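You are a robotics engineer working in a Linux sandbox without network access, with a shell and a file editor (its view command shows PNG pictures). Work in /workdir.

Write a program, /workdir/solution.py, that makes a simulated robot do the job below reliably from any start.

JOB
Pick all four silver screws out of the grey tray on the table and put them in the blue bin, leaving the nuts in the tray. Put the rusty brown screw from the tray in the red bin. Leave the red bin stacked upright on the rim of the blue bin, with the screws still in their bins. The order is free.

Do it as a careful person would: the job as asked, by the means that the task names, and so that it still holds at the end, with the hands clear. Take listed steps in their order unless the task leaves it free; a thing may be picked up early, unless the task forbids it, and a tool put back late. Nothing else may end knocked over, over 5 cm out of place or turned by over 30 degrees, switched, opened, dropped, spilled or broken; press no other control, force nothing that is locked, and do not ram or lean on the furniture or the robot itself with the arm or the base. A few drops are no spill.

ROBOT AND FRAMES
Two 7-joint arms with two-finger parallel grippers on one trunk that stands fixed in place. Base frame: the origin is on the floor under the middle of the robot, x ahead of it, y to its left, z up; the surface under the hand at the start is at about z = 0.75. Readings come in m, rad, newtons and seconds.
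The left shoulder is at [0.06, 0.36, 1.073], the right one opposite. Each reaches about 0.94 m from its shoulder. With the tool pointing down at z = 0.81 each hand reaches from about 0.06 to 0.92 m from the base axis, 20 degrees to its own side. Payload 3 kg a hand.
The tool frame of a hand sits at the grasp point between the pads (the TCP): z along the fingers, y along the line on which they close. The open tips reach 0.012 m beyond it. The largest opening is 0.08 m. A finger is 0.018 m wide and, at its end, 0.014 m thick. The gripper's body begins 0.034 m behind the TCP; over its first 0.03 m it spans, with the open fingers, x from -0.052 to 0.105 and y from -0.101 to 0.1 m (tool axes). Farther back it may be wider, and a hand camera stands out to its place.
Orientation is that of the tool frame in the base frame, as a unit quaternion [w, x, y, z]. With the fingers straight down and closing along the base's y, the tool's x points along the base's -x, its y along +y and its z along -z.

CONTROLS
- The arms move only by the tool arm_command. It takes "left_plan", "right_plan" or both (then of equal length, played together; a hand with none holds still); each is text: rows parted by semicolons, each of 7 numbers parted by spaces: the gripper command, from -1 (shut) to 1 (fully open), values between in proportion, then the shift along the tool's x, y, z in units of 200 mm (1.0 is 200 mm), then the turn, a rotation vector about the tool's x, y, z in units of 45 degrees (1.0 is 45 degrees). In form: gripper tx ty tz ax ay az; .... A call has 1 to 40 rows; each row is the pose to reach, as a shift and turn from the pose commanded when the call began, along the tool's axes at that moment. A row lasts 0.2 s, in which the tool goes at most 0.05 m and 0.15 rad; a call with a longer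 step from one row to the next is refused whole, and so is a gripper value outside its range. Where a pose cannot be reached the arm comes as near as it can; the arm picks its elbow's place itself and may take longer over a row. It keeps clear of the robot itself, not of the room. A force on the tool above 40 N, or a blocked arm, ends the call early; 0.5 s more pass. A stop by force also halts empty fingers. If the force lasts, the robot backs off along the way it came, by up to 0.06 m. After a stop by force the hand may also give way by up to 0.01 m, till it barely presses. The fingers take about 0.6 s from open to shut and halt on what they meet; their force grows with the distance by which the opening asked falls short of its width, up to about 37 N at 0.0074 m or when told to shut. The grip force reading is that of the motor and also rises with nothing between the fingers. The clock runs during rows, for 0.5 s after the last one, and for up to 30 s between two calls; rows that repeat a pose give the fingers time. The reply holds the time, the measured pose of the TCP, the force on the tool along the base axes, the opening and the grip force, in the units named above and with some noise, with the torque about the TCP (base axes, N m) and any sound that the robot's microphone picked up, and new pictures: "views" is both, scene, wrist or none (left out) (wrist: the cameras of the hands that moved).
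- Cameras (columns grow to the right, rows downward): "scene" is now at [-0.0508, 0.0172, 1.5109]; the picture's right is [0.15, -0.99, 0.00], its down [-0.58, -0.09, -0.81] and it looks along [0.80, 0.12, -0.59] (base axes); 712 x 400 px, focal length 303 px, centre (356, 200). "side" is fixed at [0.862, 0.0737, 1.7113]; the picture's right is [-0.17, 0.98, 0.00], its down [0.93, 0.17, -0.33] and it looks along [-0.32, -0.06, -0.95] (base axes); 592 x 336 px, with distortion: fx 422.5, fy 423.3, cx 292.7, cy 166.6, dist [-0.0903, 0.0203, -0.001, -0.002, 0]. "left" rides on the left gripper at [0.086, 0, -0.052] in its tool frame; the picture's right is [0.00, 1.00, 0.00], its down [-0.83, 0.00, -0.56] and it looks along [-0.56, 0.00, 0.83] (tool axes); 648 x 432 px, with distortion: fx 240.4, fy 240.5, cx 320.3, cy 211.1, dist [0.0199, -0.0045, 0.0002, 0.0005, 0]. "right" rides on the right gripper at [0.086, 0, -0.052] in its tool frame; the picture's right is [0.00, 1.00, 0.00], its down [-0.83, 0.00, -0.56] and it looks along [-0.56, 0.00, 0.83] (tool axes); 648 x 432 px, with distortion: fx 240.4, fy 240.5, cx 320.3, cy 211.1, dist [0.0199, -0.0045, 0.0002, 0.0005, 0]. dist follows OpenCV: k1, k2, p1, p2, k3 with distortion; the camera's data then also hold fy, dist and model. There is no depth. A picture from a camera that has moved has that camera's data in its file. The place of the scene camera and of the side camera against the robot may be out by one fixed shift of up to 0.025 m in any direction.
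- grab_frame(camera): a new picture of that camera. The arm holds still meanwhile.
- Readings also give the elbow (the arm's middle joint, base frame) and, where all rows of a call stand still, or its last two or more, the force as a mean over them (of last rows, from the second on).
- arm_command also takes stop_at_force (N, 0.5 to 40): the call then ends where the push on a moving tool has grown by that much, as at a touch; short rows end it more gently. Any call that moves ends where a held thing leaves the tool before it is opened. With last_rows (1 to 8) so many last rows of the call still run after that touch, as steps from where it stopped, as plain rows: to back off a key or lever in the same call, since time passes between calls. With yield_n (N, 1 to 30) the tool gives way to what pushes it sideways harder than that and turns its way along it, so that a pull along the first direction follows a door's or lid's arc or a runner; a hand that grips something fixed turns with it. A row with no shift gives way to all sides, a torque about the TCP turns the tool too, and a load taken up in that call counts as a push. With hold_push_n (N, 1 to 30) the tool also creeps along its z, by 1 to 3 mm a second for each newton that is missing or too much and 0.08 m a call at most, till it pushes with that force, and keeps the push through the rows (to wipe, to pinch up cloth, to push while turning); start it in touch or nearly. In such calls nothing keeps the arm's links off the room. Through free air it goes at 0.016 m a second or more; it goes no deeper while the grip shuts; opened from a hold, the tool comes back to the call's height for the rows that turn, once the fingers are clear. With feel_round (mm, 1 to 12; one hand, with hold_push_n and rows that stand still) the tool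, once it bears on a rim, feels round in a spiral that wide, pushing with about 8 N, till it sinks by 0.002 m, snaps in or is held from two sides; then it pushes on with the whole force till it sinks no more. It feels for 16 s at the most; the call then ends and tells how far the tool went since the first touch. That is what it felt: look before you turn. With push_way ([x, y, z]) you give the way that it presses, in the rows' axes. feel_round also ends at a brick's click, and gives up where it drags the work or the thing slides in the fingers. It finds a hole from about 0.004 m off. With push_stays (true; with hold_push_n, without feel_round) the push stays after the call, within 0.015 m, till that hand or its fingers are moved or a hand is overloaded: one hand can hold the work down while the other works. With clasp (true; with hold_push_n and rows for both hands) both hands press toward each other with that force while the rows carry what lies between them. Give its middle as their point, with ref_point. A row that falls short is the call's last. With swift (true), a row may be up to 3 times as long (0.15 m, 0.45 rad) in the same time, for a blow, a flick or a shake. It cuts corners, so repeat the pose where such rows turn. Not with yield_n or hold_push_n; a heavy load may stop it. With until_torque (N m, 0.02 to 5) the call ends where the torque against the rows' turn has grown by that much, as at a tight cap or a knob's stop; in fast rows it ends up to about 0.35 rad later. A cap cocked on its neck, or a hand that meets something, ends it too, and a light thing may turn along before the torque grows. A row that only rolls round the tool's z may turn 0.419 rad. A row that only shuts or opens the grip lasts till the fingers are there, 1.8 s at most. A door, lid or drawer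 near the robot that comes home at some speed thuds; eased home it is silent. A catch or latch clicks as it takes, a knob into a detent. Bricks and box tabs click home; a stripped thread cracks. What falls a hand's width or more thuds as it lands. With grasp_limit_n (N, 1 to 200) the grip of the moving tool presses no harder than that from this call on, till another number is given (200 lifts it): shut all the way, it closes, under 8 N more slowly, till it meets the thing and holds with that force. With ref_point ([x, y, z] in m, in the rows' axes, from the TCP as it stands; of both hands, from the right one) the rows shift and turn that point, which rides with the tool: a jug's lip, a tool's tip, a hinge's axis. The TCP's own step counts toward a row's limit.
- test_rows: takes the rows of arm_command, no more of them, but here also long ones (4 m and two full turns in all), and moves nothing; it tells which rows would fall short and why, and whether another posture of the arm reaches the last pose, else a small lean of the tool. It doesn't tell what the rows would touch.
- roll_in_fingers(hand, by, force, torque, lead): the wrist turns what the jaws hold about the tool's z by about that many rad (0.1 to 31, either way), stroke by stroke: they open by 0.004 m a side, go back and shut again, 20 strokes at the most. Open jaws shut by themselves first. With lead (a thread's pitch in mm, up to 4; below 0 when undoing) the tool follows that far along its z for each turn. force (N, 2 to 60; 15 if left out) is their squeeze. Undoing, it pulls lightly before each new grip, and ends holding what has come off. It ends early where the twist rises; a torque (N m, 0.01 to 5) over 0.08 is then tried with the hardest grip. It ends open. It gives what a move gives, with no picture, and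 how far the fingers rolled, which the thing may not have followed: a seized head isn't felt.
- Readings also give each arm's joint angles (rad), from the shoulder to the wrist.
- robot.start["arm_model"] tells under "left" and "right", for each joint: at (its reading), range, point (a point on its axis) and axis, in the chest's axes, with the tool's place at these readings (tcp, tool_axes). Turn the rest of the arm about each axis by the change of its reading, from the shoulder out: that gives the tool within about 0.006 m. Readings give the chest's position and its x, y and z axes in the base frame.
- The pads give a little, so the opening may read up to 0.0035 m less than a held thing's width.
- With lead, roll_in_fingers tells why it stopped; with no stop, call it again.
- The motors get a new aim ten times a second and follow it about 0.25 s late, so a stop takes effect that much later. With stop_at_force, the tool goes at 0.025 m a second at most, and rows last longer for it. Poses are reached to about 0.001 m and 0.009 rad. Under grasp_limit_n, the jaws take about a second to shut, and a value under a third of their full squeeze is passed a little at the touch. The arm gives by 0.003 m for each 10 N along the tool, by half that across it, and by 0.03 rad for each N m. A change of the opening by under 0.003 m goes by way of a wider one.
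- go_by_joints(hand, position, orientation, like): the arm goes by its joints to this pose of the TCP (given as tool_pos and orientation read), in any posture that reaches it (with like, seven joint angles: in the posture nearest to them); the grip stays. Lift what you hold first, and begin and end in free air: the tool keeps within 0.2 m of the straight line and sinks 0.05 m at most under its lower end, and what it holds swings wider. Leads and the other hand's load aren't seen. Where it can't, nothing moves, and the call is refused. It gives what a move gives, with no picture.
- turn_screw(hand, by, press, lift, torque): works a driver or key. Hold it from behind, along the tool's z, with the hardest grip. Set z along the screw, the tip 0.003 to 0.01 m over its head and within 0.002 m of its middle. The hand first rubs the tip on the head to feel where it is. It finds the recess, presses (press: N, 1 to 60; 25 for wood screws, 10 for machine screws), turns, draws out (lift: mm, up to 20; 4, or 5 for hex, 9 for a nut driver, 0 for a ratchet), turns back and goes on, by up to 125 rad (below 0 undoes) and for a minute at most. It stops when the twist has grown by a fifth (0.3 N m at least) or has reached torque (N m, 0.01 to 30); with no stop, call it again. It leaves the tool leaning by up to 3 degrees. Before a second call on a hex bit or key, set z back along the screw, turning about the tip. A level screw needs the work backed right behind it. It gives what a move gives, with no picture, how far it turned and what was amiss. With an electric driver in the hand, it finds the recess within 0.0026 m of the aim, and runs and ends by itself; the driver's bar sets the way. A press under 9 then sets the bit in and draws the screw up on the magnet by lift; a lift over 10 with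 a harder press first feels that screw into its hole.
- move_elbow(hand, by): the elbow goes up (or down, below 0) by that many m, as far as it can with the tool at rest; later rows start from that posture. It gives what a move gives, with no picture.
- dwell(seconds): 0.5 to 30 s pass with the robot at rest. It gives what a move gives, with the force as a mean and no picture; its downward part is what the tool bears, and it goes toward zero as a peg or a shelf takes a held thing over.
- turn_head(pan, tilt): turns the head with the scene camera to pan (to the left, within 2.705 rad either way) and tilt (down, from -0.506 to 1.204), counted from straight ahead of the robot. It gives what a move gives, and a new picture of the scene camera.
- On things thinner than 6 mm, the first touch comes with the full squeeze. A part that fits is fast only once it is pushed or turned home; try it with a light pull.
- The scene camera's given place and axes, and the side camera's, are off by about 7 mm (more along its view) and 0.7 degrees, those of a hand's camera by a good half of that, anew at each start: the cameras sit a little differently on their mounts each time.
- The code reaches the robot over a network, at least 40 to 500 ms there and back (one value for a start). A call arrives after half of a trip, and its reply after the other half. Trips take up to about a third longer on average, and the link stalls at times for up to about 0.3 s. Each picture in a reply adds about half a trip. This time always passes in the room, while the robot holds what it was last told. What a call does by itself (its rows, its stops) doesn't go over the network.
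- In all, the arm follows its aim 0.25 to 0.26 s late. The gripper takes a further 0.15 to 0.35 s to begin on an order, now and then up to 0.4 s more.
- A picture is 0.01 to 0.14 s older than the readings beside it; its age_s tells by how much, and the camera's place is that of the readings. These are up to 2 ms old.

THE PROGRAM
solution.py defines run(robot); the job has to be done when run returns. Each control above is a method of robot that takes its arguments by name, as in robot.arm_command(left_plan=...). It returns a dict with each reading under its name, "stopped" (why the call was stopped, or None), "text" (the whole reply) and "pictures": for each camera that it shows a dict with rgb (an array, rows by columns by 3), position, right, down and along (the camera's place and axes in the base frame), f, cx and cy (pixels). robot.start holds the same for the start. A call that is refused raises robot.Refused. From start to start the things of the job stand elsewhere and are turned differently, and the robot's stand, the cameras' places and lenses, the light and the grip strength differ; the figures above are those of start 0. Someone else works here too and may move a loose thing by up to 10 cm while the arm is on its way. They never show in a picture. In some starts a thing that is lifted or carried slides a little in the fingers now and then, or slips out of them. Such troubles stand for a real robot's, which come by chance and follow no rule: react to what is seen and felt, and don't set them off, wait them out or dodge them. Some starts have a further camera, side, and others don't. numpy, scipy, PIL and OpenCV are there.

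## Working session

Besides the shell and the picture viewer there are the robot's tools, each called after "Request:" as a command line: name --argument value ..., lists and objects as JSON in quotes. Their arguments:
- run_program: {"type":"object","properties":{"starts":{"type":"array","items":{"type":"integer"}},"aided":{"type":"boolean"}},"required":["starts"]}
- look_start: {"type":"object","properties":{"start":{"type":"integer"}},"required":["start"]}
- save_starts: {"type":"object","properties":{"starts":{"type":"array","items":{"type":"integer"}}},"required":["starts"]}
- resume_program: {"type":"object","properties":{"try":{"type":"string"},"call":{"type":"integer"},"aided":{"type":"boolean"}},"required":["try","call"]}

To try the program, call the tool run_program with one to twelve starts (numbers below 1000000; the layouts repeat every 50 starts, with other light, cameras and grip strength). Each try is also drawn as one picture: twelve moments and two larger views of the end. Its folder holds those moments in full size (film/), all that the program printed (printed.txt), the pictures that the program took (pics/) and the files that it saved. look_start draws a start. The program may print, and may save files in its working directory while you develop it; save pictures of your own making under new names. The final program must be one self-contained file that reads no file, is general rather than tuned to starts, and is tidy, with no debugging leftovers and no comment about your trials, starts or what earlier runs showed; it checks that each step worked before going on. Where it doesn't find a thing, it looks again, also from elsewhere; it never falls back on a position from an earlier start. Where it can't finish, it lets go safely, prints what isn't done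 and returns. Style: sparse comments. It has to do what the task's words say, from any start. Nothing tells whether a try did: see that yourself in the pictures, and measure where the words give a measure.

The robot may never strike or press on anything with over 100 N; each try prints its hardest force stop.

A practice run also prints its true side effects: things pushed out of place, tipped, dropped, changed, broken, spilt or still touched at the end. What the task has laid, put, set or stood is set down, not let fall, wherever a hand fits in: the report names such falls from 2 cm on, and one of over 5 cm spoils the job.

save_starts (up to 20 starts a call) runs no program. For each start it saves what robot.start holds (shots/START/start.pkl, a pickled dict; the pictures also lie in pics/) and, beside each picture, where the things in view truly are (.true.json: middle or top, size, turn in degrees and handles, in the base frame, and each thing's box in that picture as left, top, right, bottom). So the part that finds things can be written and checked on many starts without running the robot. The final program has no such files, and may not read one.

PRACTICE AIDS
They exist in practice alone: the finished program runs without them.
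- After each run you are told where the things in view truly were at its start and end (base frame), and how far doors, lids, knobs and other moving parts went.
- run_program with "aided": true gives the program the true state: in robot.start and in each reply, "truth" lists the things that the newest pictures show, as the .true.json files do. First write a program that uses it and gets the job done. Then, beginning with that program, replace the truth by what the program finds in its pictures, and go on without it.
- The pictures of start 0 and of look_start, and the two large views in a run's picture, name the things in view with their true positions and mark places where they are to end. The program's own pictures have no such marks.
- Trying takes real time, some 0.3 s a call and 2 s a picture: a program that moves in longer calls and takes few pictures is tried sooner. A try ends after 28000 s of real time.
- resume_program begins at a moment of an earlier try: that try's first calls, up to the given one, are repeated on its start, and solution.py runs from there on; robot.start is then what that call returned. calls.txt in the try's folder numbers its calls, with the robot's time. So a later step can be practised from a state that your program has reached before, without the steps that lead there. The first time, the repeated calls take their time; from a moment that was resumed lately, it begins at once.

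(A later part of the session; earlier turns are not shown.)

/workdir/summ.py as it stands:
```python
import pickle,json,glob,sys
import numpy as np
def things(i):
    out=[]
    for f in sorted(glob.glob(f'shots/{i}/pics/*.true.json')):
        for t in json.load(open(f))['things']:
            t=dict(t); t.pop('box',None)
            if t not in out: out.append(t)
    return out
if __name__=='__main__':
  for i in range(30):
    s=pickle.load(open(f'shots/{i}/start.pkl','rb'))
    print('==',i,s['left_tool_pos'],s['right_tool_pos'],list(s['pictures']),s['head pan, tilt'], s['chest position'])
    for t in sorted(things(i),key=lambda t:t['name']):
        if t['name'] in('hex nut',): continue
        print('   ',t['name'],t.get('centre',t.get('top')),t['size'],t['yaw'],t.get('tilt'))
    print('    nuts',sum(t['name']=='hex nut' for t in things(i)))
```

```bash
cd /workdir; sed -i "s/t\['size'\],t\['yaw'\],t.get('tilt'))/t.get('size'),t.get('yaw'),t.get('tilt'), '' if 'size' in t else t)/" summ.py; python3 summ.py | grep -v "rim\|foam" | cut -c1-200
```

```text
== 0 [0.5411, 0.2621, 1.0718] [0.5774, -0.2372, 1.111] ['scene', 'right', 'left', 'side'] [0.15, 0.627] [0.0001, 0.0, 1.073]
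    blue parts bin [0.671, 0.18, 0.787] [0.102, 0.17, 0.075] -178.0 0 
    button head screw [0.7, -0.038, 0.826] [0.012, 0.012, 0.024] -90.0 0 
    button head screw [0.688, -0.158, 0.819] [0.012, 0.012, 0.024] -90.0 98 
    button head screw [0.76, -0.158, 0.826] [0.012, 0.012, 0.024] -90.0 0 
    button head screw [0.808, -0.158, 0.819] [0.012, 0.012, 0.024] -90.0 98 
    grey tray [0.75, -0.098, 0.809] [0.298, 0.398, 0.118] -90.0 0 
    red parts bin [0.519, 0.284, 0.787] [0.102, 0.17, 0.075] 179.0 0 
    rusty screw [0.688, -0.098, 0.819] [0.012, 0.012, 0.024] -90.0 98 
    nuts 6
== 1 [0.4704, 0.2269, 1.1382] [0.4868, -0.1859, 1.0526] ['scene', 'right', 'left', 'side'] [0.394, 0.85] [-0.0001, -0.0001, 1.073]
    blue parts bin [0.645, 0.199, 0.787] [0.102, 0.17, 0.075] 111.0 0 
    button head screw [0.656, 0.01, 0.826] [0.012, 0.012, 0.024] -90.0 0 
    button head screw [0.644, -0.11, 0.819] [0.012, 0.012, 0.024] -90.0 98 
    button head screw [0.716, -0.11, 0.826] [0.012, 0.012, 0.024] -90.0 0 
    button head screw [0.764, -0.11, 0.819] [0.012, 0.012, 0.024] -90.0 98 
    grey tray [0.706, -0.05, 0.809] [0.298, 0.398, 0.118] -90.0 0 
    red parts bin [0.343, 0.007, 0.787] [0.102, 0.17, 0.075] 169.0 0 
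    rusty screw [0.644, -0.05, 0.819] [0.012, 0.012, 0.024] -90.0 98 
    nuts 6
== 2 [0.4074, 0.0517, 1.0666] [0.5353, -0.3529, 1.0436] ['scene', 'right', 'left', 'side'] [-0.028, 0.796] [0.0, 0.0001, 1.0729]
    blue parts bin [0.657, 0.02, 0.787] [0.102, 0.17, 0.075] 89.0 0 
    button head screw [0.75, -0.171, 0.826] [0.012, 0.012, 0.024] -90.0 0 
    button head screw [0.738, -0.291, 0.819] [0.012, 0.012, 0.024] -90.0 98 
    button head screw [0.81, -0.291, 0.826] [0.012, 0.012, 0.024] -90.0 0 
    button head screw [0.858, -0.291, 0.819] [0.012, 0.012, 0.024] -90.0 98 
    grey tray [0.8, -0.231, 0.809] [0.298, 0.398, 0.118] -90.0 0 
    red parts bin [0.422, 0.045, 0.787] [0.102, 0.17, 0.075] 139.0 0 
    rusty screw [0.738, -0.231, 0.819] [0.012, 0.012, 0.024] -90.0 98 
    scale power key [0.522, -0.599, 0.784] None None None {'name': 'scale power key', 'centre': [0.522, -0.599, 0.784], 'handles': [[0.522, -0.599, 0.785]], 'moves': 'slides', 'axis': [0.39, 0.0, -0.9
    scale tare key [0.522, -0.635, 0.784] None None None {'name': 'scale tare key', 'centre': [0.522, -0.635, 0.784], 'handles': [[0.522, -0.635, 0.785]], 'moves': 'slides', 'axis': [0.39, 0.0, -0.92]
    nuts 4
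== 3 [0.5553, 0.1993, 1.098] [0.5235, -0.1999, 1.0524] ['scene', 'right', 'left', 'side'] [0.051, 0.714] [-0.0001, 0.0, 1.0731]
    blue parts bin [0.859, 0.184, 0.787] [0.102, 0.17, 0.075] -28.0 0 
    button head screw [0.781, -0.04, 0.826] [0.012, 0.012, 0.024] -90.0 0 
    button head screw [0.769, -0.16, 0.819] [0.012, 0.012, 0.024] -90.0 98 
    button head screw [0.841, -0.16, 0.826] [0.012, 0.012, 0.024] -90.0 0 
    button head screw [0.889, -0.16, 0.819] [0.012, 0.012, 0.024] -90.0 98 
    grey tray [0.831, -0.1, 0.809] [0.298, 0.398, 0.118] -90.0 0 
    red parts bin [0.656, 0.265, 0.787] [0.102, 0.17, 0.075] 99.0 0 
    rusty screw [0.769, -0.1, 0.819] [0.012, 0.012, 0.024] -90.0 98 
    nuts 3
== 4 [0.6266, 0.3011, 1.0746] [0.5137, -0.1593, 1.0919] ['scene', 'right', 'left', 'side'] [0.335, 0.969] [0.0, -0.0001, 1.0729]
    blue parts bin [0.827, 0.224, 0.787] [0.102, 0.17, 0.075] -156.0 0 
    button head screw [0.7, -0.023, 0.826] [0.012, 0.012, 0.024] -90.0 0 
    button head screw [0.688, -0.143, 0.819] [0.012, 0.012, 0.024] -90.0 98 
    button head screw [0.76, -0.143, 0.826] [0.012, 0.012, 0.024] -90.0 0 
    button head screw [0.808, -0.143, 0.819] [0.012, 0.012, 0.024] -90.0 98 
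    grey tray [0.75, -0.083, 0.809] [0.298, 0.398, 0.118] -90.0 0 
    pick-up magnet [0.58, 0.56, 0.783] [0.027, 0.027, 0.066] -90.0 0 
    red parts bin [0.349, 0.09, 0.787] [0.102, 0.17, 0.075] -46.0 0 
    rusty screw [0.688, -0.083, 0.819] [0.012, 0.012, 0.024] -90.0 98 
    top right small parts cabinet drawer [0.893, 0.546, 0.944] None None None {'name': 'top right small parts cabinet drawer', 'centre': [0.893, 0.546, 0.944], 'handles': [[0.81, 0.546, 0.959]], 'move
    nuts 4
== 5 [0.5868, 0.291, 1.0378] [0.5845, -0.263, 1.0668] ['scene', 'right', 'left', 'side'] [-0.021, 0.934] [-0.0, 0.0, 1.0729]
    blue parts bin [0.761, 0.164, 0.787] [0.102, 0.17, 0.075] -119.0 0 
    button head screw [0.7, -0.074, 0.826] [0.012, 0.012, 0.024] -90.0 0 
    button head screw [0.688, -0.194, 0.819] [0.012, 0.012, 0.024] -90.0 98 
    button head screw [0.76, -0.194, 0.826] [0.012, 0.012, 0.024] -90.0 0 
    button head screw [0.808, -0.194, 0.819] [0.012, 0.012, 0.024] -90.0 98 
    grey tray [0.75, -0.134, 0.809] [0.298, 0.398, 0.118] -90.0 0 
    red parts bin [0.264, 0.131, 0.787] [0.102, 0.17, 0.075] 27.0 0 
    rusty screw [0.688, -0.134, 0.819] [0.012, 0.012, 0.024] -90.0 98 
    scale power key [0.472, -0.499, 0.784] None None None {'name': 'scale power key', 'centre': [0.472, -0.499, 0.784], 'handles': [[0.472, -0.499, 0.785]], 'moves': 'slides', 'axis': [0.39, 0.0, -0.9
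    nuts 5
== 6 [0.5054, 0.3913, 1.0498] [0.6167, -0.1916, 1.0923] ['scene', 'right', 'left', 'side'] [0.239, 1.019] [-0.0001, -0.0, 1.073]
    blue parts bin [0.739, 0.35, 0.787] [0.102, 0.17, 0.075] -164.0 0 
    button head screw [0.7, 0.098, 0.826] [0.012, 0.012, 0.024] -90.0 0 
    button head screw [0.688, -0.022, 0.819] [0.012, 0.012, 0.024] -90.0 98 
    button head screw [0.76, -0.022, 0.826] [0.012, 0.012, 0.024] -90.0 0 
    button head screw [0.808, -0.022, 0.819] [0.012, 0.012, 0.024] -90.0 98 
    grey tray [0.75, 0.038, 0.809] [0.298, 0.398, 0.118] -90.0 0 
    pick-up magnet [0.58, 0.56, 0.783] [0.027, 0.027, 0.066] -90.0 0 
    red parts bin [0.265, 0.182, 0.787] [0.102, 0.17, 0.075] -111.0 0 
    rusty screw [0.688, 0.038, 0.819] [0.012, 0.012, 0.024] -90.0 98 
    top right small parts cabinet drawer [0.893, 0.546, 0.944] None None None {'name': 'top right small parts cabinet drawer', 'centre': [0.893, 0.546, 0.944], 'handles': [[0.81, 0.546, 0.959]], 'move
    nuts 4
== 7 [0.5094, 0.2336, 1.0669] [0.6443, -0.1344, 1.1334] ['scene', 'right', 'left', 'side'] [0.346, 0.946] [-0.0001, 0.0002, 1.073]
    blue parts bin [0.74, 0.249, 0.787] [0.102, 0.17, 0.075] -68.0 0 
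    button head screw [0.634, 0.01, 0.826] [0.012, 0.012, 0.024] -90.0 0 
    button head screw [0.622, -0.11, 0.819] [0.012, 0.012, 0.024] -90.0 98 
    button head screw [0.694, -0.11, 0.826] [0.012, 0.012, 0.024] -90.0 0 
    button head screw [0.742, -0.11, 0.819] [0.012, 0.012, 0.024] -90.0 98 
    grey tray [0.684, -0.05, 0.809] [0.298, 0.398, 0.118] -90.0 0 
    red parts bin [0.292, 0.263, 0.787] [0.102, 0.17, 0.075] 8.0 0 
    rusty screw [0.622, -0.05, 0.819] [0.012, 0.012, 0.024] -90.0 98 
    nuts 6
== 8 [0.4365, 0.5088, 1.123] [0.485, -0.0031, 1.0973] ['scene', 'right', 'left', 'side'] [0.4, 0.646] [0.0001, 0.0001, 1.0731]
    blue parts bin [0.777, 0.465, 0.787] [0.102, 0.17, 0.075] -12.0 0 
    button head screw [0.7, 0.158, 0.826] [0.012, 0.012, 0.024] -90.0 0 
    button head screw [0.688, 0.038, 0.819] [0.012, 0.012, 0.024] -90.0 98 
    button head screw [0.76, 0.038, 0.826] [0.012, 0.012, 0.024] -90.0 0 
    button head screw [0.808, 0.038, 0.819] [0.012, 0.012, 0.024] -90.0 98 
    grey tray [0.75, 0.098, 0.809] [0.298, 0.398, 0.118] -90.0 0 
    pick-up magnet [0.58, 0.61, 0.783] [0.027, 0.027, 0.066] -90.0 0 
    red parts bin [0.398, 0.546, 0.787] [0.102, 0.17, 0.075] 6.0 0 
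    rusty screw [0.688, 0.098, 0.819] [0.012, 0.012, 0.024] -90.0 98 
    nuts 5
== 9 [0.4878, 0.2869, 1.0695] [0.5046, -0.1423, 1.0439] ['scene', 'right', 'left', 'side'] [0.475, 1.025] [0.0, -0.0001, 1.0731]
    blue parts bin [0.472, 0.333, 0.787] [0.102, 0.17, 0.075] -89.0 0 
    button head screw [0.506, 0.01, 0.826] [0.012, 0.012, 0.024] -90.0 0 
    button head screw [0.494, -0.11, 0.819] [0.012, 0.012, 0.024] -90.0 98 
    button head screw [0.566, -0.11, 0.826] [0.012, 0.012, 0.024] -90.0 0 
    button head screw [0.614, -0.11, 0.819] [0.012, 0.012, 0.024] -90.0 98 
    grey tray [0.556, -0.05, 0.809] [0.298, 0.398, 0.118] -90.0 0 
    red parts bin [0.235, 0.038, 0.787] [0.102, 0.17, 0.075] -174.0 0 
    rusty screw [0.494, -0.05, 0.819] [0.012, 0.012, 0.024] -90.0 98 
    nuts 6
== 10 [0.4583, 0.2332, 1.0908] [0.5065, -0.1934, 1.0752] ['scene', 'right', 'left', 'side'] [0.068, 0.86] [-0.0001, 0.0001, 1.073]
    blue parts bin [0.652, 0.351, 0.787] [0.102, 0.17, 0.075] 123.0 0 
    button head screw [0.7, 0.066, 0.826] [0.012, 0.012, 0.024] -90.0 0 
    button head screw [0.688, -0.054, 0.819] [0.012, 0.012, 0.024] -90.0 98 
    button head screw [0.76, -0.054, 0.826] [0.012, 0.012, 0.024] -90.0 0 
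    button head screw [0.808, -0.054, 0.819] [0.012, 0.012, 0.024] -90.0 98 
    grey tray [0.75, 0.006, 0.809] [0.298, 0.398, 0.118] -90.0 0 
    pick-up magnet [0.58, 0.51, 0.783] [0.027, 0.027, 0.066] -90.0 0 
    red parts bin [0.377, 0.046, 0.787] [0.102, 0.17, 0.075] -30.0 0 
    rusty screw [0.688, 0.006, 0.819] [0.012, 0.012, 0.024] -90.0 98 
    nuts 3
== 11 [0.4715, 0.2072, 1.0538] [0.5201, -0.2286, 1.0823] ['scene', 'right', 'left', 'side'] [0.042, 1.019] [-0.0001, 0.0001, 1.073]
    blue parts bin [0.707, 0.139, 0.787] [0.102, 0.17, 0.075] 71.0 0 
    button head screw [0.653, -0.14, 0.826] [0.012, 0.012, 0.024] -90.0 0 
    button head screw [0.641, -0.26, 0.819] [0.012, 0.012, 0.024] -90.0 98 
    button head screw [0.713, -0.26, 0.826] [0.012, 0.012, 0.024] -90.0 0 
    button head screw [0.761, -0.26, 0.819] [0.012, 0.012, 0.024] -90.0 98 
    grey tray [0.703, -0.2, 0.809] [0.298, 0.398, 0.118] -90.0 0 
    red parts bin [0.501, 0.198, 0.787] [0.102, 0.17, 0.075] -143.0 0 
    rusty screw [0.641, -0.2, 0.819] [0.012, 0.012, 0.024] -90.0 98 
    nuts 6
== 12 [0.5399, 0.1635, 1.1266] [0.4553, -0.2877, 1.0966] ['scene', 'right', 'left', 'side'] [0.033, 0.791] [0.0002, 0.0001, 1.073]
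    blue parts bin [0.695, 0.185, 0.787] [0.102, 0.17, 0.075] 35.0 0 
    button head screw [0.7, -0.119, 0.826] [0.012, 0.012, 0.024] -90.0 0 
    button head screw [0.688, -0.239, 0.819] [0.012, 0.012, 0.024] -90.0 98 
    button head screw [0.76, -0.239, 0.826] [0.012, 0.012, 0.024] -90.0 0 
    button head screw [0.808, -0.239, 0.819] [0.012, 0.012, 0.024] -90.0 98 
    counting scale [0.57, -0.57, 0.782] [0.2, 0.24, 0.064] -90.0 0 
    grey tray [0.75, -0.179, 0.809] [0.298, 0.398, 0.118] -90.0 0 
    red parts bin [0.391, 0.113, 0.787] [0.102, 0.17, 0.075] 2.0 0 
    rusty screw [0.688, -0.179, 0.819] [0.012, 0.012, 0.024] -90.0 98 
    scale power key [0.472, -0.499, 0.784] None None None {'name': 'scale power key', 'centre': [0.472, -0.499, 0.784], 'handles': [[0.472, -0.499, 0.785]], 'moves': 'slides', 'axis': [0.39, 0.0, -0.9
    scale tare key [0.472, -0.535, 0.784] None None None {'name': 'scale tare key', 'centre': [0.472, -0.535, 0.784], 'handles': [[0.472, -0.535, 0.785]], 'moves': 'slides', 'axis': [0.39, 0.0, -0.92]
    nuts 2
== 13 [0.5753, 0.3138, 1.1128] [0.503, -0.1515, 1.0674] ['scene', 'right', 'left', 'side'] [0.412, 0.838] [-0.0, -0.0, 1.0729]
    blue parts bin [0.634, 0.315, 0.787] [0.102, 0.17, 0.075] -43.0 0 
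    button head screw [0.542, 0.01, 0.826] [0.012, 0.012, 0.024] -90.0 0 
    button head screw [0.53, -0.11, 0.819] [0.012, 0.012, 0.024] -90.0 98 
    button head screw [0.602, -0.11, 0.826] [0.012, 0.012, 0.024] -90.0 0 
    button head screw [0.65, -0.11, 0.819] [0.012, 0.012, 0.024] -90.0 98 
    grey tray [0.592, -0.05, 0.809] [0.298, 0.398, 0.118] -90.0 0 
    red parts bin [0.365, 0.278, 0.787] [0.102, 0.17, 0.075] -103.0 0 
    rusty screw [0.53, -0.05, 0.819] [0.012, 0.012, 0.024] -90.0 98 
    nuts 6
== 14 [0.5329, 0.1495, 1.04] [0.5853, -0.3788, 1.1145] ['scene', 'right', 'left', 'side'] [0.175, 0.949] [-0.0002, 0.0002, 1.073]
    blue parts bin [0.89, 0.123, 0.787] [0.102, 0.17, 0.075] 32.0 0 
    button head screw [0.7, -0.096, 0.826] [0.012, 0.012, 0.024] -90.0 0 
    button head screw [0.688, -0.216, 0.819] [0.012, 0.012, 0.024] -90.0 98 
    button head screw [0.76, -0.216, 0.826] [0.012, 0.012, 0.024] -90.0 0 
    button head screw [0.808, -0.216, 0.819] [0.012, 0.012, 0.024] -90.0 98 
    counting scale [0.57, -0.62, 0.782] [0.2, 0.24, 0.064] -90.0 0 
    grey tray [0.75, -0.156, 0.809] [0.298, 0.398, 0.118] -90.0 0 
    red parts bin [0.314, 0.09, 0.787] [0.102, 0.17, 0.075] -166.0 0 
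    rusty screw [0.688, -0.156, 0.819] [0.012, 0.012, 0.024] -90.0 98 
    scale power key [0.472, -0.549, 0.784] None None None {'name': 'scale power key', 'centre': [0.472, -0.549, 0.784], 'handles': [[0.472, -0.549, 0.785]], 'moves': 'slides', 'axis': [0.39, 0.0, -0.9
    scale tare key [0.472, -0.585, 0.784] None None None {'name': 'scale tare key', 'centre': [0.472, -0.585, 0.784], 'handles': [[0.472, -0.585, 0.785]], 'moves': 'slides', 'axis': [0.39, 0.0, -0.92]
    nuts 4
== 15 [0.5154, 0.2603, 1.0532] [0.6323, -0.2482, 1.1106] ['scene', 'right', 'left', 'side'] [0.319, 0.974] [0.0, 0.0, 1.073]
    blue parts bin [0.779, 0.315, 0.787] [0.102, 0.17, 0.075] -96.0 0 
    button head screw [0.678, 0.01, 0.826] [0.012, 0.012, 0.024] -90.0 0 
    button head screw [0.666, -0.11, 0.819] [0.012, 0.012, 0.024] -90.0 98 
    button head screw [0.738, -0.11, 0.826] [0.012, 0.012, 0.024] -90.0 0 
    button head screw [0.786, -0.11, 0.819] [0.012, 0.012, 0.024] -90.0 98 
    grey tray [0.728, -0.05, 0.809] [0.298, 0.398, 0.118] -90.0 0 
    red parts bin [0.292, 0.094, 0.787] [0.102, 0.17, 0.075] 178.0 0 
    rusty screw [0.666, -0.05, 0.819] [0.012, 0.012, 0.024] -90.0 98 
    nuts 6
== 16 [0.6078, 0.1029, 1.0989] [0.4745, -0.3191, 1.0848] ['scene', 'right', 'left', 'side'] [-0.138, 0.831] [0.0001, 0.0, 1.0729]
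    blue parts bin [0.669, 0.161, 0.787] [0.102, 0.17, 0.075] -144.0 0 
    button head screw [0.7, -0.116, 0.826] [0.012, 0.012, 0.024] -90.0 0 
    button head screw [0.688, -0.236, 0.819] [0.012, 0.012, 0.024] -90.0 98 
    button head screw [0.76, -0.236, 0.826] [0.012, 0.012, 0.024] -90.0 0 
    button head screw [0.808, -0.236, 0.819] [0.012, 0.012, 0.024] -90.0 98 
    grey tray [0.75, -0.176, 0.809] [0.298, 0.398, 0.118] -90.0 0 
    red parts bin [0.334, -0.164, 0.787] [0.102, 0.17, 0.075] 113.0 0 
    rusty screw [0.688, -0.176, 0.819] [0.012, 0.012, 0.024] -90.0 98 
    scale power key [0.472, -0.599, 0.784] None None None {'name': 'scale power key', 'centre': [0.472, -0.599, 0.784], 'handles': [[0.472, -0.599, 0.785]], 'moves': 'slides', 'axis': [0.39, 0.0, -0.9
    nuts 6
== 17 [0.6302, 0.2113, 1.0821] [0.5601, -0.249, 1.0406] ['scene', 'right', 'left', 'side'] [0.152, 0.803] [0.0001, 0.0001, 1.073]
    blue parts bin [0.583, 0.16, 0.787] [0.102, 0.17, 0.075] -157.0 0 
    button head screw [0.745, -0.04, 0.826] [0.012, 0.012, 0.024] -90.0 0 
    button head screw [0.733, -0.16, 0.819] [0.012, 0.012, 0.024] -90.0 98 
    button head screw [0.805, -0.16, 0.826] [0.012, 0.012, 0.024] -90.0 0 
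    button head screw [0.853, -0.16, 0.819] [0.012, 0.012, 0.024] -90.0 98 
    grey tray [0.795, -0.1, 0.809] [0.298, 0.398, 0.118] -90.0 0 
    red parts bin [0.324, -0.019, 0.787] [0.102, 0.17, 0.075] 174.0 0 
    rusty screw [0.733, -0.1, 0.819] [0.012, 0.012, 0.024] -90.0 98 
    top right small parts cabinet drawer [0.893, 0.496, 0.944] None None None {'name': 'top right small parts cabinet drawer', 'centre': [0.893, 0.496, 0.944], 'handles': [[0.81, 0.496, 0.959]], 'move
    nuts 5
== 18 [0.5733, 0.2302, 1.0499] [0.4596, -0.2577, 1.0951] ['scene', 'right', 'left', 'side'] [0.002, 0.864] [-0.0001, -0.0, 1.0729]
    blue parts bin [0.678, 0.267, 0.787] [0.102, 0.17, 0.075] 173.0 0 
    button head screw [0.75, -0.091, 0.826] [0.012, 0.012, 0.024] -90.0 0 
    button head screw [0.738, -0.211, 0.819] [0.012, 0.012, 0.024] -90.0 98 
    button head screw [0.81, -0.211, 0.826] [0.012, 0.012, 0.024] -90.0 0 
    button head screw [0.858, -0.211, 0.819] [0.012, 0.012, 0.024] -90.0 98 
    red parts bin [0.351, -0.022, 0.787] [0.102, 0.17, 0.075] 93.0 0 
    rusty screw [0.738, -0.151, 0.819] [0.012, 0.012, 0.024] -90.0 98 
    scale power key [0.522, -0.499, 0.784] None None None {'name': 'scale power key', 'centre': [0.522, -0.499, 0.784], 'handles': [[0.522, -0.499, 0.785]], 'moves': 'slides', 'axis': [0.39, 0.0, -0.9
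    scale tare key [0.522, -0.535, 0.784] None None None {'name': 'scale tare key', 'centre': [0.522, -0.535, 0.784], 'handles': [[0.522, -0.535, 0.785]], 'moves': 'slides', 'axis': [0.39, 0.0, -0.92]
    nuts 0
== 19 [0.658, 0.1395, 1.1415] [0.4744, -0.3525, 1.0997] ['scene', 'right', 'left', 'side'] [0.171, 0.744] [0.0, 0.0, 1.073]
    blue parts bin [0.804, 0.136, 0.787] [0.102, 0.17, 0.075] -154.0 0 
    button head screw [0.7, -0.16, 0.826] [0.012, 0.012, 0.024] -90.0 0 
    button head screw [0.688, -0.28, 0.819] [0.012, 0.012, 0.024] -90.0 98 
    button head screw [0.76, -0.28, 0.826] [0.012, 0.012, 0.024] -90.0 0 
    button head screw [0.808, -0.28, 0.819] [0.012, 0.012, 0.024] -90.0 98 
    counting scale [0.57, -0.62, 0.782] [0.2, 0.24, 0.064] -90.0 0 
    grey tray [0.75, -0.22, 0.809] [0.298, 0.398, 0.118] -90.0 0 
    red parts bin [0.573, 0.029, 0.787] [0.102, 0.17, 0.075] 80.0 0 
    rusty screw [0.688, -0.22, 0.819] [0.012, 0.012, 0.024] -90.0 98 
    scale power key [0.472, -0.549, 0.784] None None None {'name': 'scale power key', 'centre': [0.472, -0.549, 0.784], 'handles': [[0.472, -0.549, 0.785]], 'moves': 'slides', 'axis': [0.39, 0.0, -0.9
    scale tare key [0.472, -0.585, 0.784] None None None {'name': 'scale tare key', 'centre': [0.472, -0.585, 0.784], 'handles': [[0.472, -0.585, 0.785]], 'moves': 'slides', 'axis': [0.39, 0.0, -0.92]
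    nuts 2
== 20 [0.4616, 0.3666, 1.0893] [0.6205, -0.0012, 1.1351] ['scene', 'right', 'left', 'side'] [0.421, 0.953] [0.0, 0.0, 1.073]
    blue parts bin [0.695, 0.434, 0.787] [0.102, 0.17, 0.075] 67.0 0 
    button head screw [0.7, 0.23, 0.826] [0.012, 0.012, 0.024] -90.0 0 
    button head screw [0.688, 0.11, 0.819] [0.012, 0.012, 0.024] -90.0 98 
    button head screw [0.76, 0.11, 0.826] [0.012, 0.012, 0.024] -90.0 0 
    button head screw [0.808, 0.11, 0.819] [0.012, 0.012, 0.024] -90.0 98 
    grey tray [0.75, 0.17, 0.809] [0.298, 0.398, 0.118] -90.0 0 
    pick-up magnet [0.58, 0.61, 0.783] [0.027, 0.027, 0.066] -90.0 0 
    red parts bin [0.407, 0.194, 0.787] [0.102, 0.17, 0.075] 2.0 0 
    rusty screw [0.688, 0.17, 0.819] [0.012, 0.012, 0.024] -90.0 98 
    nuts 5
== 21 [0.5952, 0.3639, 1.0556] [0.5119, -0.1126, 1.1417] ['scene', 'right', 'left', 'side'] [0.291, 0.838] [-0.0001, -0.0001, 1.073]
    blue parts bin [0.773, 0.309, 0.787] [0.102, 0.17, 0.075] -44.0 0 
    brass nut [0.86, 0.636, 0.925] [0.012, 0.01, 0.005] -76.0 0 
    button head screw [0.646, 0.01, 0.826] [0.012, 0.012, 0.024] -90.0 0 
    button head screw [0.634, -0.11, 0.819] [0.012, 0.012, 0.024] -90.0 98 
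    button head screw [0.706, -0.11, 0.826] [0.012, 0.012, 0.024] -90.0 0 
    button head screw [0.754, -0.11, 0.819] [0.012, 0.012, 0.024] -90.0 98 
    grey tray [0.696, -0.05, 0.809] [0.298, 0.398, 0.118] -90.0 0 
    middle right small parts cabinet drawer [0.893, 0.546, 0.864] None None None {'name': 'middle right small parts cabinet drawer', 'centre': [0.893, 0.546, 0.864], 'handles': [[0.81, 0.546, 0.879]],
    pick-up magnet [0.58, 0.56, 0.783] [0.027, 0.027, 0.066] -90.0 0 
    red parts bin [0.332, 0.132, 0.787] [0.102, 0.17, 0.075] -47.0 0 
    rusty screw [0.634, -0.05, 0.819] [0.012, 0.012, 0.024] -90.0 98 
    top right small parts cabinet drawer [0.893, 0.546, 0.944] None None None {'name': 'top right small parts cabinet drawer', 'centre': [0.893, 0.546, 0.944], 'handles': [[0.81, 0.546, 0.959]], 'move
    nuts 2
== 22 [0.5512, 0.2458, 1.1382] [0.5292, -0.2597, 1.0761] ['scene', 'right', 'left', 'side'] [0.314, 0.667] [-0.0001, -0.0001, 1.0729]
    blue parts bin [0.692, 0.155, 0.787] [0.102, 0.17, 0.075] -164.0 0 
    button head screw [0.75, -0.09, 0.826] [0.012, 0.012, 0.024] -90.0 0 
    button head screw [0.738, -0.21, 0.819] [0.012, 0.012, 0.024] -90.0 98 
    button head screw [0.81, -0.21, 0.826] [0.012, 0.012, 0.024] -90.0 0 
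    button head screw [0.858, -0.21, 0.819] [0.012, 0.012, 0.024] -90.0 98 
    grey tray [0.8, -0.15, 0.809] [0.298, 0.398, 0.118] -90.0 0 
    red parts bin [0.545, 0.117, 0.787] [0.102, 0.17, 0.075] 5.0 0 
    rusty screw [0.738, -0.15, 0.819] [0.012, 0.012, 0.024] -90.0 98 
    scale power key [0.522, -0.549, 0.784] None None None {'name': 'scale power key', 'centre': [0.522, -0.549, 0.784], 'handles': [[0.522, -0.549, 0.785]], 'moves': 'slides', 'axis': [0.39, 0.0, -0.9
    scale tare key [0.522, -0.585, 0.784] None None None {'name': 'scale tare key', 'centre': [0.522, -0.585, 0.784], 'handles': [[0.522, -0.585, 0.785]], 'moves': 'slides', 'axis': [0.39, 0.0, -0.92]
    nuts 4
== 23 [0.508, 0.1174, 1.131] [0.518, -0.3998, 1.0654] ['scene', 'right', 'left', 'side'] [0.115, 0.965] [0.0001, -0.0001, 1.0732]
    blue parts bin [0.624, 0.117, 0.787] [0.102, 0.17, 0.075] -175.0 0 
    button head screw [0.7, -0.139, 0.826] [0.012, 0.012, 0.024] -90.0 0 
    button head screw [0.688, -0.259, 0.819] [0.012, 0.012, 0.024] -90.0 98 
    button head screw [0.76, -0.259, 0.826] [0.012, 0.012, 0.024] -90.0 0 
    button head screw [0.808, -0.259, 0.819] [0.012, 0.012, 0.024] -90.0 98 
    counting scale [0.57, -0.62, 0.782] [0.2, 0.24, 0.064] -90.0 0 
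    grey tray [0.75, -0.199, 0.809] [0.298, 0.398, 0.118] -90.0 0 
    red parts bin [0.315, -0.032, 0.787] [0.102, 0.17, 0.075] -173.0 0 
    rusty screw [0.688, -0.199, 0.819] [0.012, 0.012, 0.024] -90.0 98 
    scale part dial [0.481, -0.692, 0.793] None None None {'name': 'scale part dial', 'centre': [0.481, -0.692, 0.793], 'handles': [[0.48, -0.692, 0.795]], 'moves': 'turns', 'axis': [0.39, 0.0, -0.92]
    scale power key [0.472, -0.549, 0.784] None None None {'name': 'scale power key', 'centre': [0.472, -0.549, 0.784], 'handles': [[0.472, -0.549, 0.785]], 'moves': 'slides', 'axis': [0.39, 0.0, -0.9
    scale tare key [0.472, -0.585, 0.784] None None None {'name': 'scale tare key', 'centre': [0.472, -0.585, 0.784], 'handles': [[0.472, -0.585, 0.785]], 'moves': 'slides', 'axis': [0.39, 0.0, -0.92]
    nuts 2
== 24 [0.3334, 0.0425, 1.1385] [0.527, -0.3779, 1.0381] ['scene', 'right', 'left', 'side'] [0.112, 0.976] [0.0001, 0.0, 1.0729]
    blue parts bin [0.645, 0.148, 0.787] [0.102, 0.17, 0.075] 151.0 0 
    button head screw [0.7, -0.16, 0.826] [0.012, 0.012, 0.024] -90.0 0 
    button head screw [0.688, -0.28, 0.819] [0.012, 0.012, 0.024] -90.0 98 
    button head screw [0.76, -0.28, 0.826] [0.012, 0.012, 0.024] -90.0 0 
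    button head screw [0.808, -0.28, 0.819] [0.012, 0.012, 0.024] -90.0 98 
    counting scale [0.57, -0.62, 0.782] [0.2, 0.24, 0.064] -90.0 0 
    grey tray [0.75, -0.22, 0.809] [0.298, 0.398, 0.118] -90.0 0 
    red parts bin [0.283, -0.043, 0.787] [0.102, 0.17, 0.075] -84.0 0 
    rusty screw [0.688, -0.22, 0.819] [0.012, 0.012, 0.024] -90.0 98 
    scale part dial [0.481, -0.692, 0.793] None None None {'name': 'scale part dial', 'centre': [0.481, -0.692, 0.793], 'handles': [[0.48, -0.692, 0.795]], 'moves': 'turns', 'axis': [0.39, 0.0, -0.92]
    scale power key [0.472, -0.549, 0.784] None None None {'name': 'scale power key', 'centre': [0.472, -0.549, 0.784], 'handles': [[0.472, -0.549, 0.785]], 'moves': 'slides', 'axis': [0.39, 0.0, -0.9
    scale tare key [0.472, -0.585, 0.784] None None None {'name': 'scale tare key', 'centre': [0.472, -0.585, 0.784], 'handles': [[0.472, -0.585, 0.785]], 'moves': 'slides', 'axis': [0.39, 0.0, -0.92]
    nuts 2
== 25 [0.61, 0.3006, 1.077] [0.5786, -0.1937, 1.0417] ['scene', 'right', 'left', 'side'] [0.026, 1.019] [0.0001, 0.0001, 1.073]
    blue parts bin [0.581, 0.23, 0.787] [0.102, 0.17, 0.075] 36.0 0 
    button head screw [0.505, -0.04, 0.826] [0.012, 0.012, 0.024] -90.0 0 
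    button head screw [0.493, -0.16, 0.819] [0.012, 0.012, 0.024] -90.0 98 
    button head screw [0.565, -0.16, 0.826] [0.012, 0.012, 0.024] -90.0 0 
    button head screw [0.613, -0.16, 0.819] [0.012, 0.012, 0.024] -90.0 98 
    grey tray [0.555, -0.1, 0.809] [0.298, 0.398, 0.118] -90.0 0 
    red parts bin [0.33, 0.277, 0.787] [0.102, 0.17, 0.075] -151.0 0 
    rusty screw [0.493, -0.1, 0.819] [0.012, 0.012, 0.024] -90.0 98 
    nuts 7
== 26 [0.5556, 0.282, 1.1206] [0.5811, -0.1919, 1.0533] ['scene', 'right', 'left', 'side'] [0.363, 0.799] [0.0001, 0.0, 1.073]
    blue parts bin [0.841, 0.158, 0.787] [0.102, 0.17, 0.075] -24.0 0 
    button head screw [0.7, -0.063, 0.826] [0.012, 0.012, 0.024] -90.0 0 
    button head screw [0.688, -0.183, 0.819] [0.012, 0.012, 0.024] -90.0 98 
    button head screw [0.76, -0.183, 0.826] [0.012, 0.012, 0.024] -90.0 0 
    button head screw [0.808, -0.183, 0.819] [0.012, 0.012, 0.024] -90.0 98 
    grey tray [0.75, -0.123, 0.809] [0.298, 0.398, 0.118] -90.0 0 
    red parts bin [0.46, 0.208, 0.787] [0.102, 0.17, 0.075] -37.0 0 
    rusty screw [0.688, -0.123, 0.819] [0.012, 0.012, 0.024] -90.0 98 
    nuts 6
== 27 [0.3532, 0.4127, 1.103] [0.5496, -0.0151, 1.1384] ['scene', 'right', 'left', 'side'] [0.342, 0.873] [-0.0001, 0.0, 1.0728]
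    blue parts bin [0.71, 0.485, 0.787] [0.102, 0.17, 0.075] 162.0 0 
    button head screw [0.7, 0.18, 0.826] [0.012, 0.012, 0.024] -90.0 0 
    button head screw [0.688, 0.06, 0.819] [0.012, 0.012, 0.024] -90.0 98 
    button head screw [0.76, 0.06, 0.826] [0.012, 0.012, 0.024] -90.0 0 
    button head screw [0.808, 0.06, 0.819] [0.012, 0.012, 0.024] -90.0 98 
    grey tray [0.75, 0.12, 0.809] [0.298, 0.398, 0.118] -90.0 0 
    pick-up magnet [0.58, 0.56, 0.783] [0.027, 0.027, 0.066] -90.0 0 
    red parts bin [0.296, 0.461, 0.787] [0.102, 0.17, 0.075] -1.0 0 
    rusty screw [0.688, 0.12, 0.819] [0.012, 0.012, 0.024] -90.0 98 
    nuts 5
== 28 [0.4713, 0.2892, 1.0405] [0.6413, -0.1298, 1.1416] ['scene', 'right', 'left', 'side'] [0.553, 0.75] [0.0001, 0.0, 1.0729]
    blue parts bin [0.751, 0.338, 0.787] [0.102, 0.17, 0.075] 32.0 0 
    button head screw [0.7, 0.091, 0.826] [0.012, 0.012, 0.024] -90.0 0 
    button head screw [0.688, -0.029, 0.819] [0.012, 0.012, 0.024] -90.0 98 
    button head screw [0.76, -0.029, 0.826] [0.012, 0.012, 0.024] -90.0 0 
    button head screw [0.808, -0.029, 0.819] [0.012, 0.012, 0.024] -90.0 98 
    grey tray [0.75, 0.031, 0.809] [0.298, 0.398, 0.118] -90.0 0 
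    pick-up magnet [0.58, 0.56, 0.783] [0.027, 0.027, 0.066] -90.0 0 
    red parts bin [0.326, 0.372, 0.787] [0.102, 0.17, 0.075] -143.0 0 
    rusty screw [0.688, 0.031, 0.819] [0.012, 0.012, 0.024] -90.0 98 
    nuts 5
== 29 [0.51, 0.2792, 1.0837] [0.5296, -0.2074, 1.0445] ['scene', 'right', 'left', 'side'] [0.382, 1.0] [0.0002, -0.0001, 1.073]
    blue parts bin [0.543, 0.356, 0.787] [0.102, 0.17, 0.075] -34.0 0 
    button head screw [0.75, 0.027, 0.826] [0.012, 0.012, 0.024] -90.0 0 
    button head screw [0.738, -0.093, 0.819] [0.012, 0.012, 0.024] -90.0 98 
    button head screw [0.81, -0.093, 0.826] [0.012, 0.012, 0.024] -90.0 0 
    button head screw [0.858, -0.093, 0.819] [0.012, 0.012, 0.024] -90.0 98 
    grey tray [0.8, -0.033, 0.809] [0.298, 0.398, 0.118] -90.0 0 
    pick-up magnet [0.63, 0.51, 0.783] [0.027, 0.027, 0.066] -90.0 0 
    red parts bin [0.422, 0.042, 0.787] [0.102, 0.17, 0.075] -10.0 0 
    rusty screw [0.738, -0.033, 0.819] [0.012, 0.012, 0.024] -90.0 98 
    nuts 4
```

```bash
cd /workdir; cat > mont.py <<'E'
import cv2,numpy as np,sys
def mont(files,out,cols=3,w=None):
    ims=[cv2.imread(f) if isinstance(f,str) else f for f in files]
    if w: ims=[cv2.resize(i,(w,int(i.shape[0]*w/i.shape[1])),interpolation=cv2.INTER_AREA if w<i.shape[1] else cv2.INTER_CUBIC) for i in ims]
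    H=max(i.shape[0] for i in ims);W=max(i.shape[1] for i in ims)
    rows=(len(ims)+cols-1)//cols
    M=np.zeros((rows*H,cols*W,3),np.uint8)
    for k,i in enumerate(ims): M[k//cols*H:k//cols*H+i.shape[0],k%cols*W:k%cols*W+i.shape[1]]=i
    cv2.imwrite(out,M)
if __name__=='__main__':
    mont(sys.argv[4:],sys.argv[1],int(sys.argv[2]),int(sys.argv[3]) or None)
E
mkdir -p v; python3 mont.py v/a.png 3 640 $(for i in 1 2 3 4 5 6 7 8 9 10 11 12; do echo shots/$i/pics/000_scene.png; done); python3 mont.py v/b.png 3 0 $(for i in 1 2 3 4 5 6 7 8 9 ; do echo shots/$i/pics/000_left.png; done);  python3 mont.py v/c.png 3 0 $(for i in 1 2 3 4 5 6 7 8 9 10 11 12; do echo shots/$i/pics/000_side.png; done)
```

```text
(no output)
```

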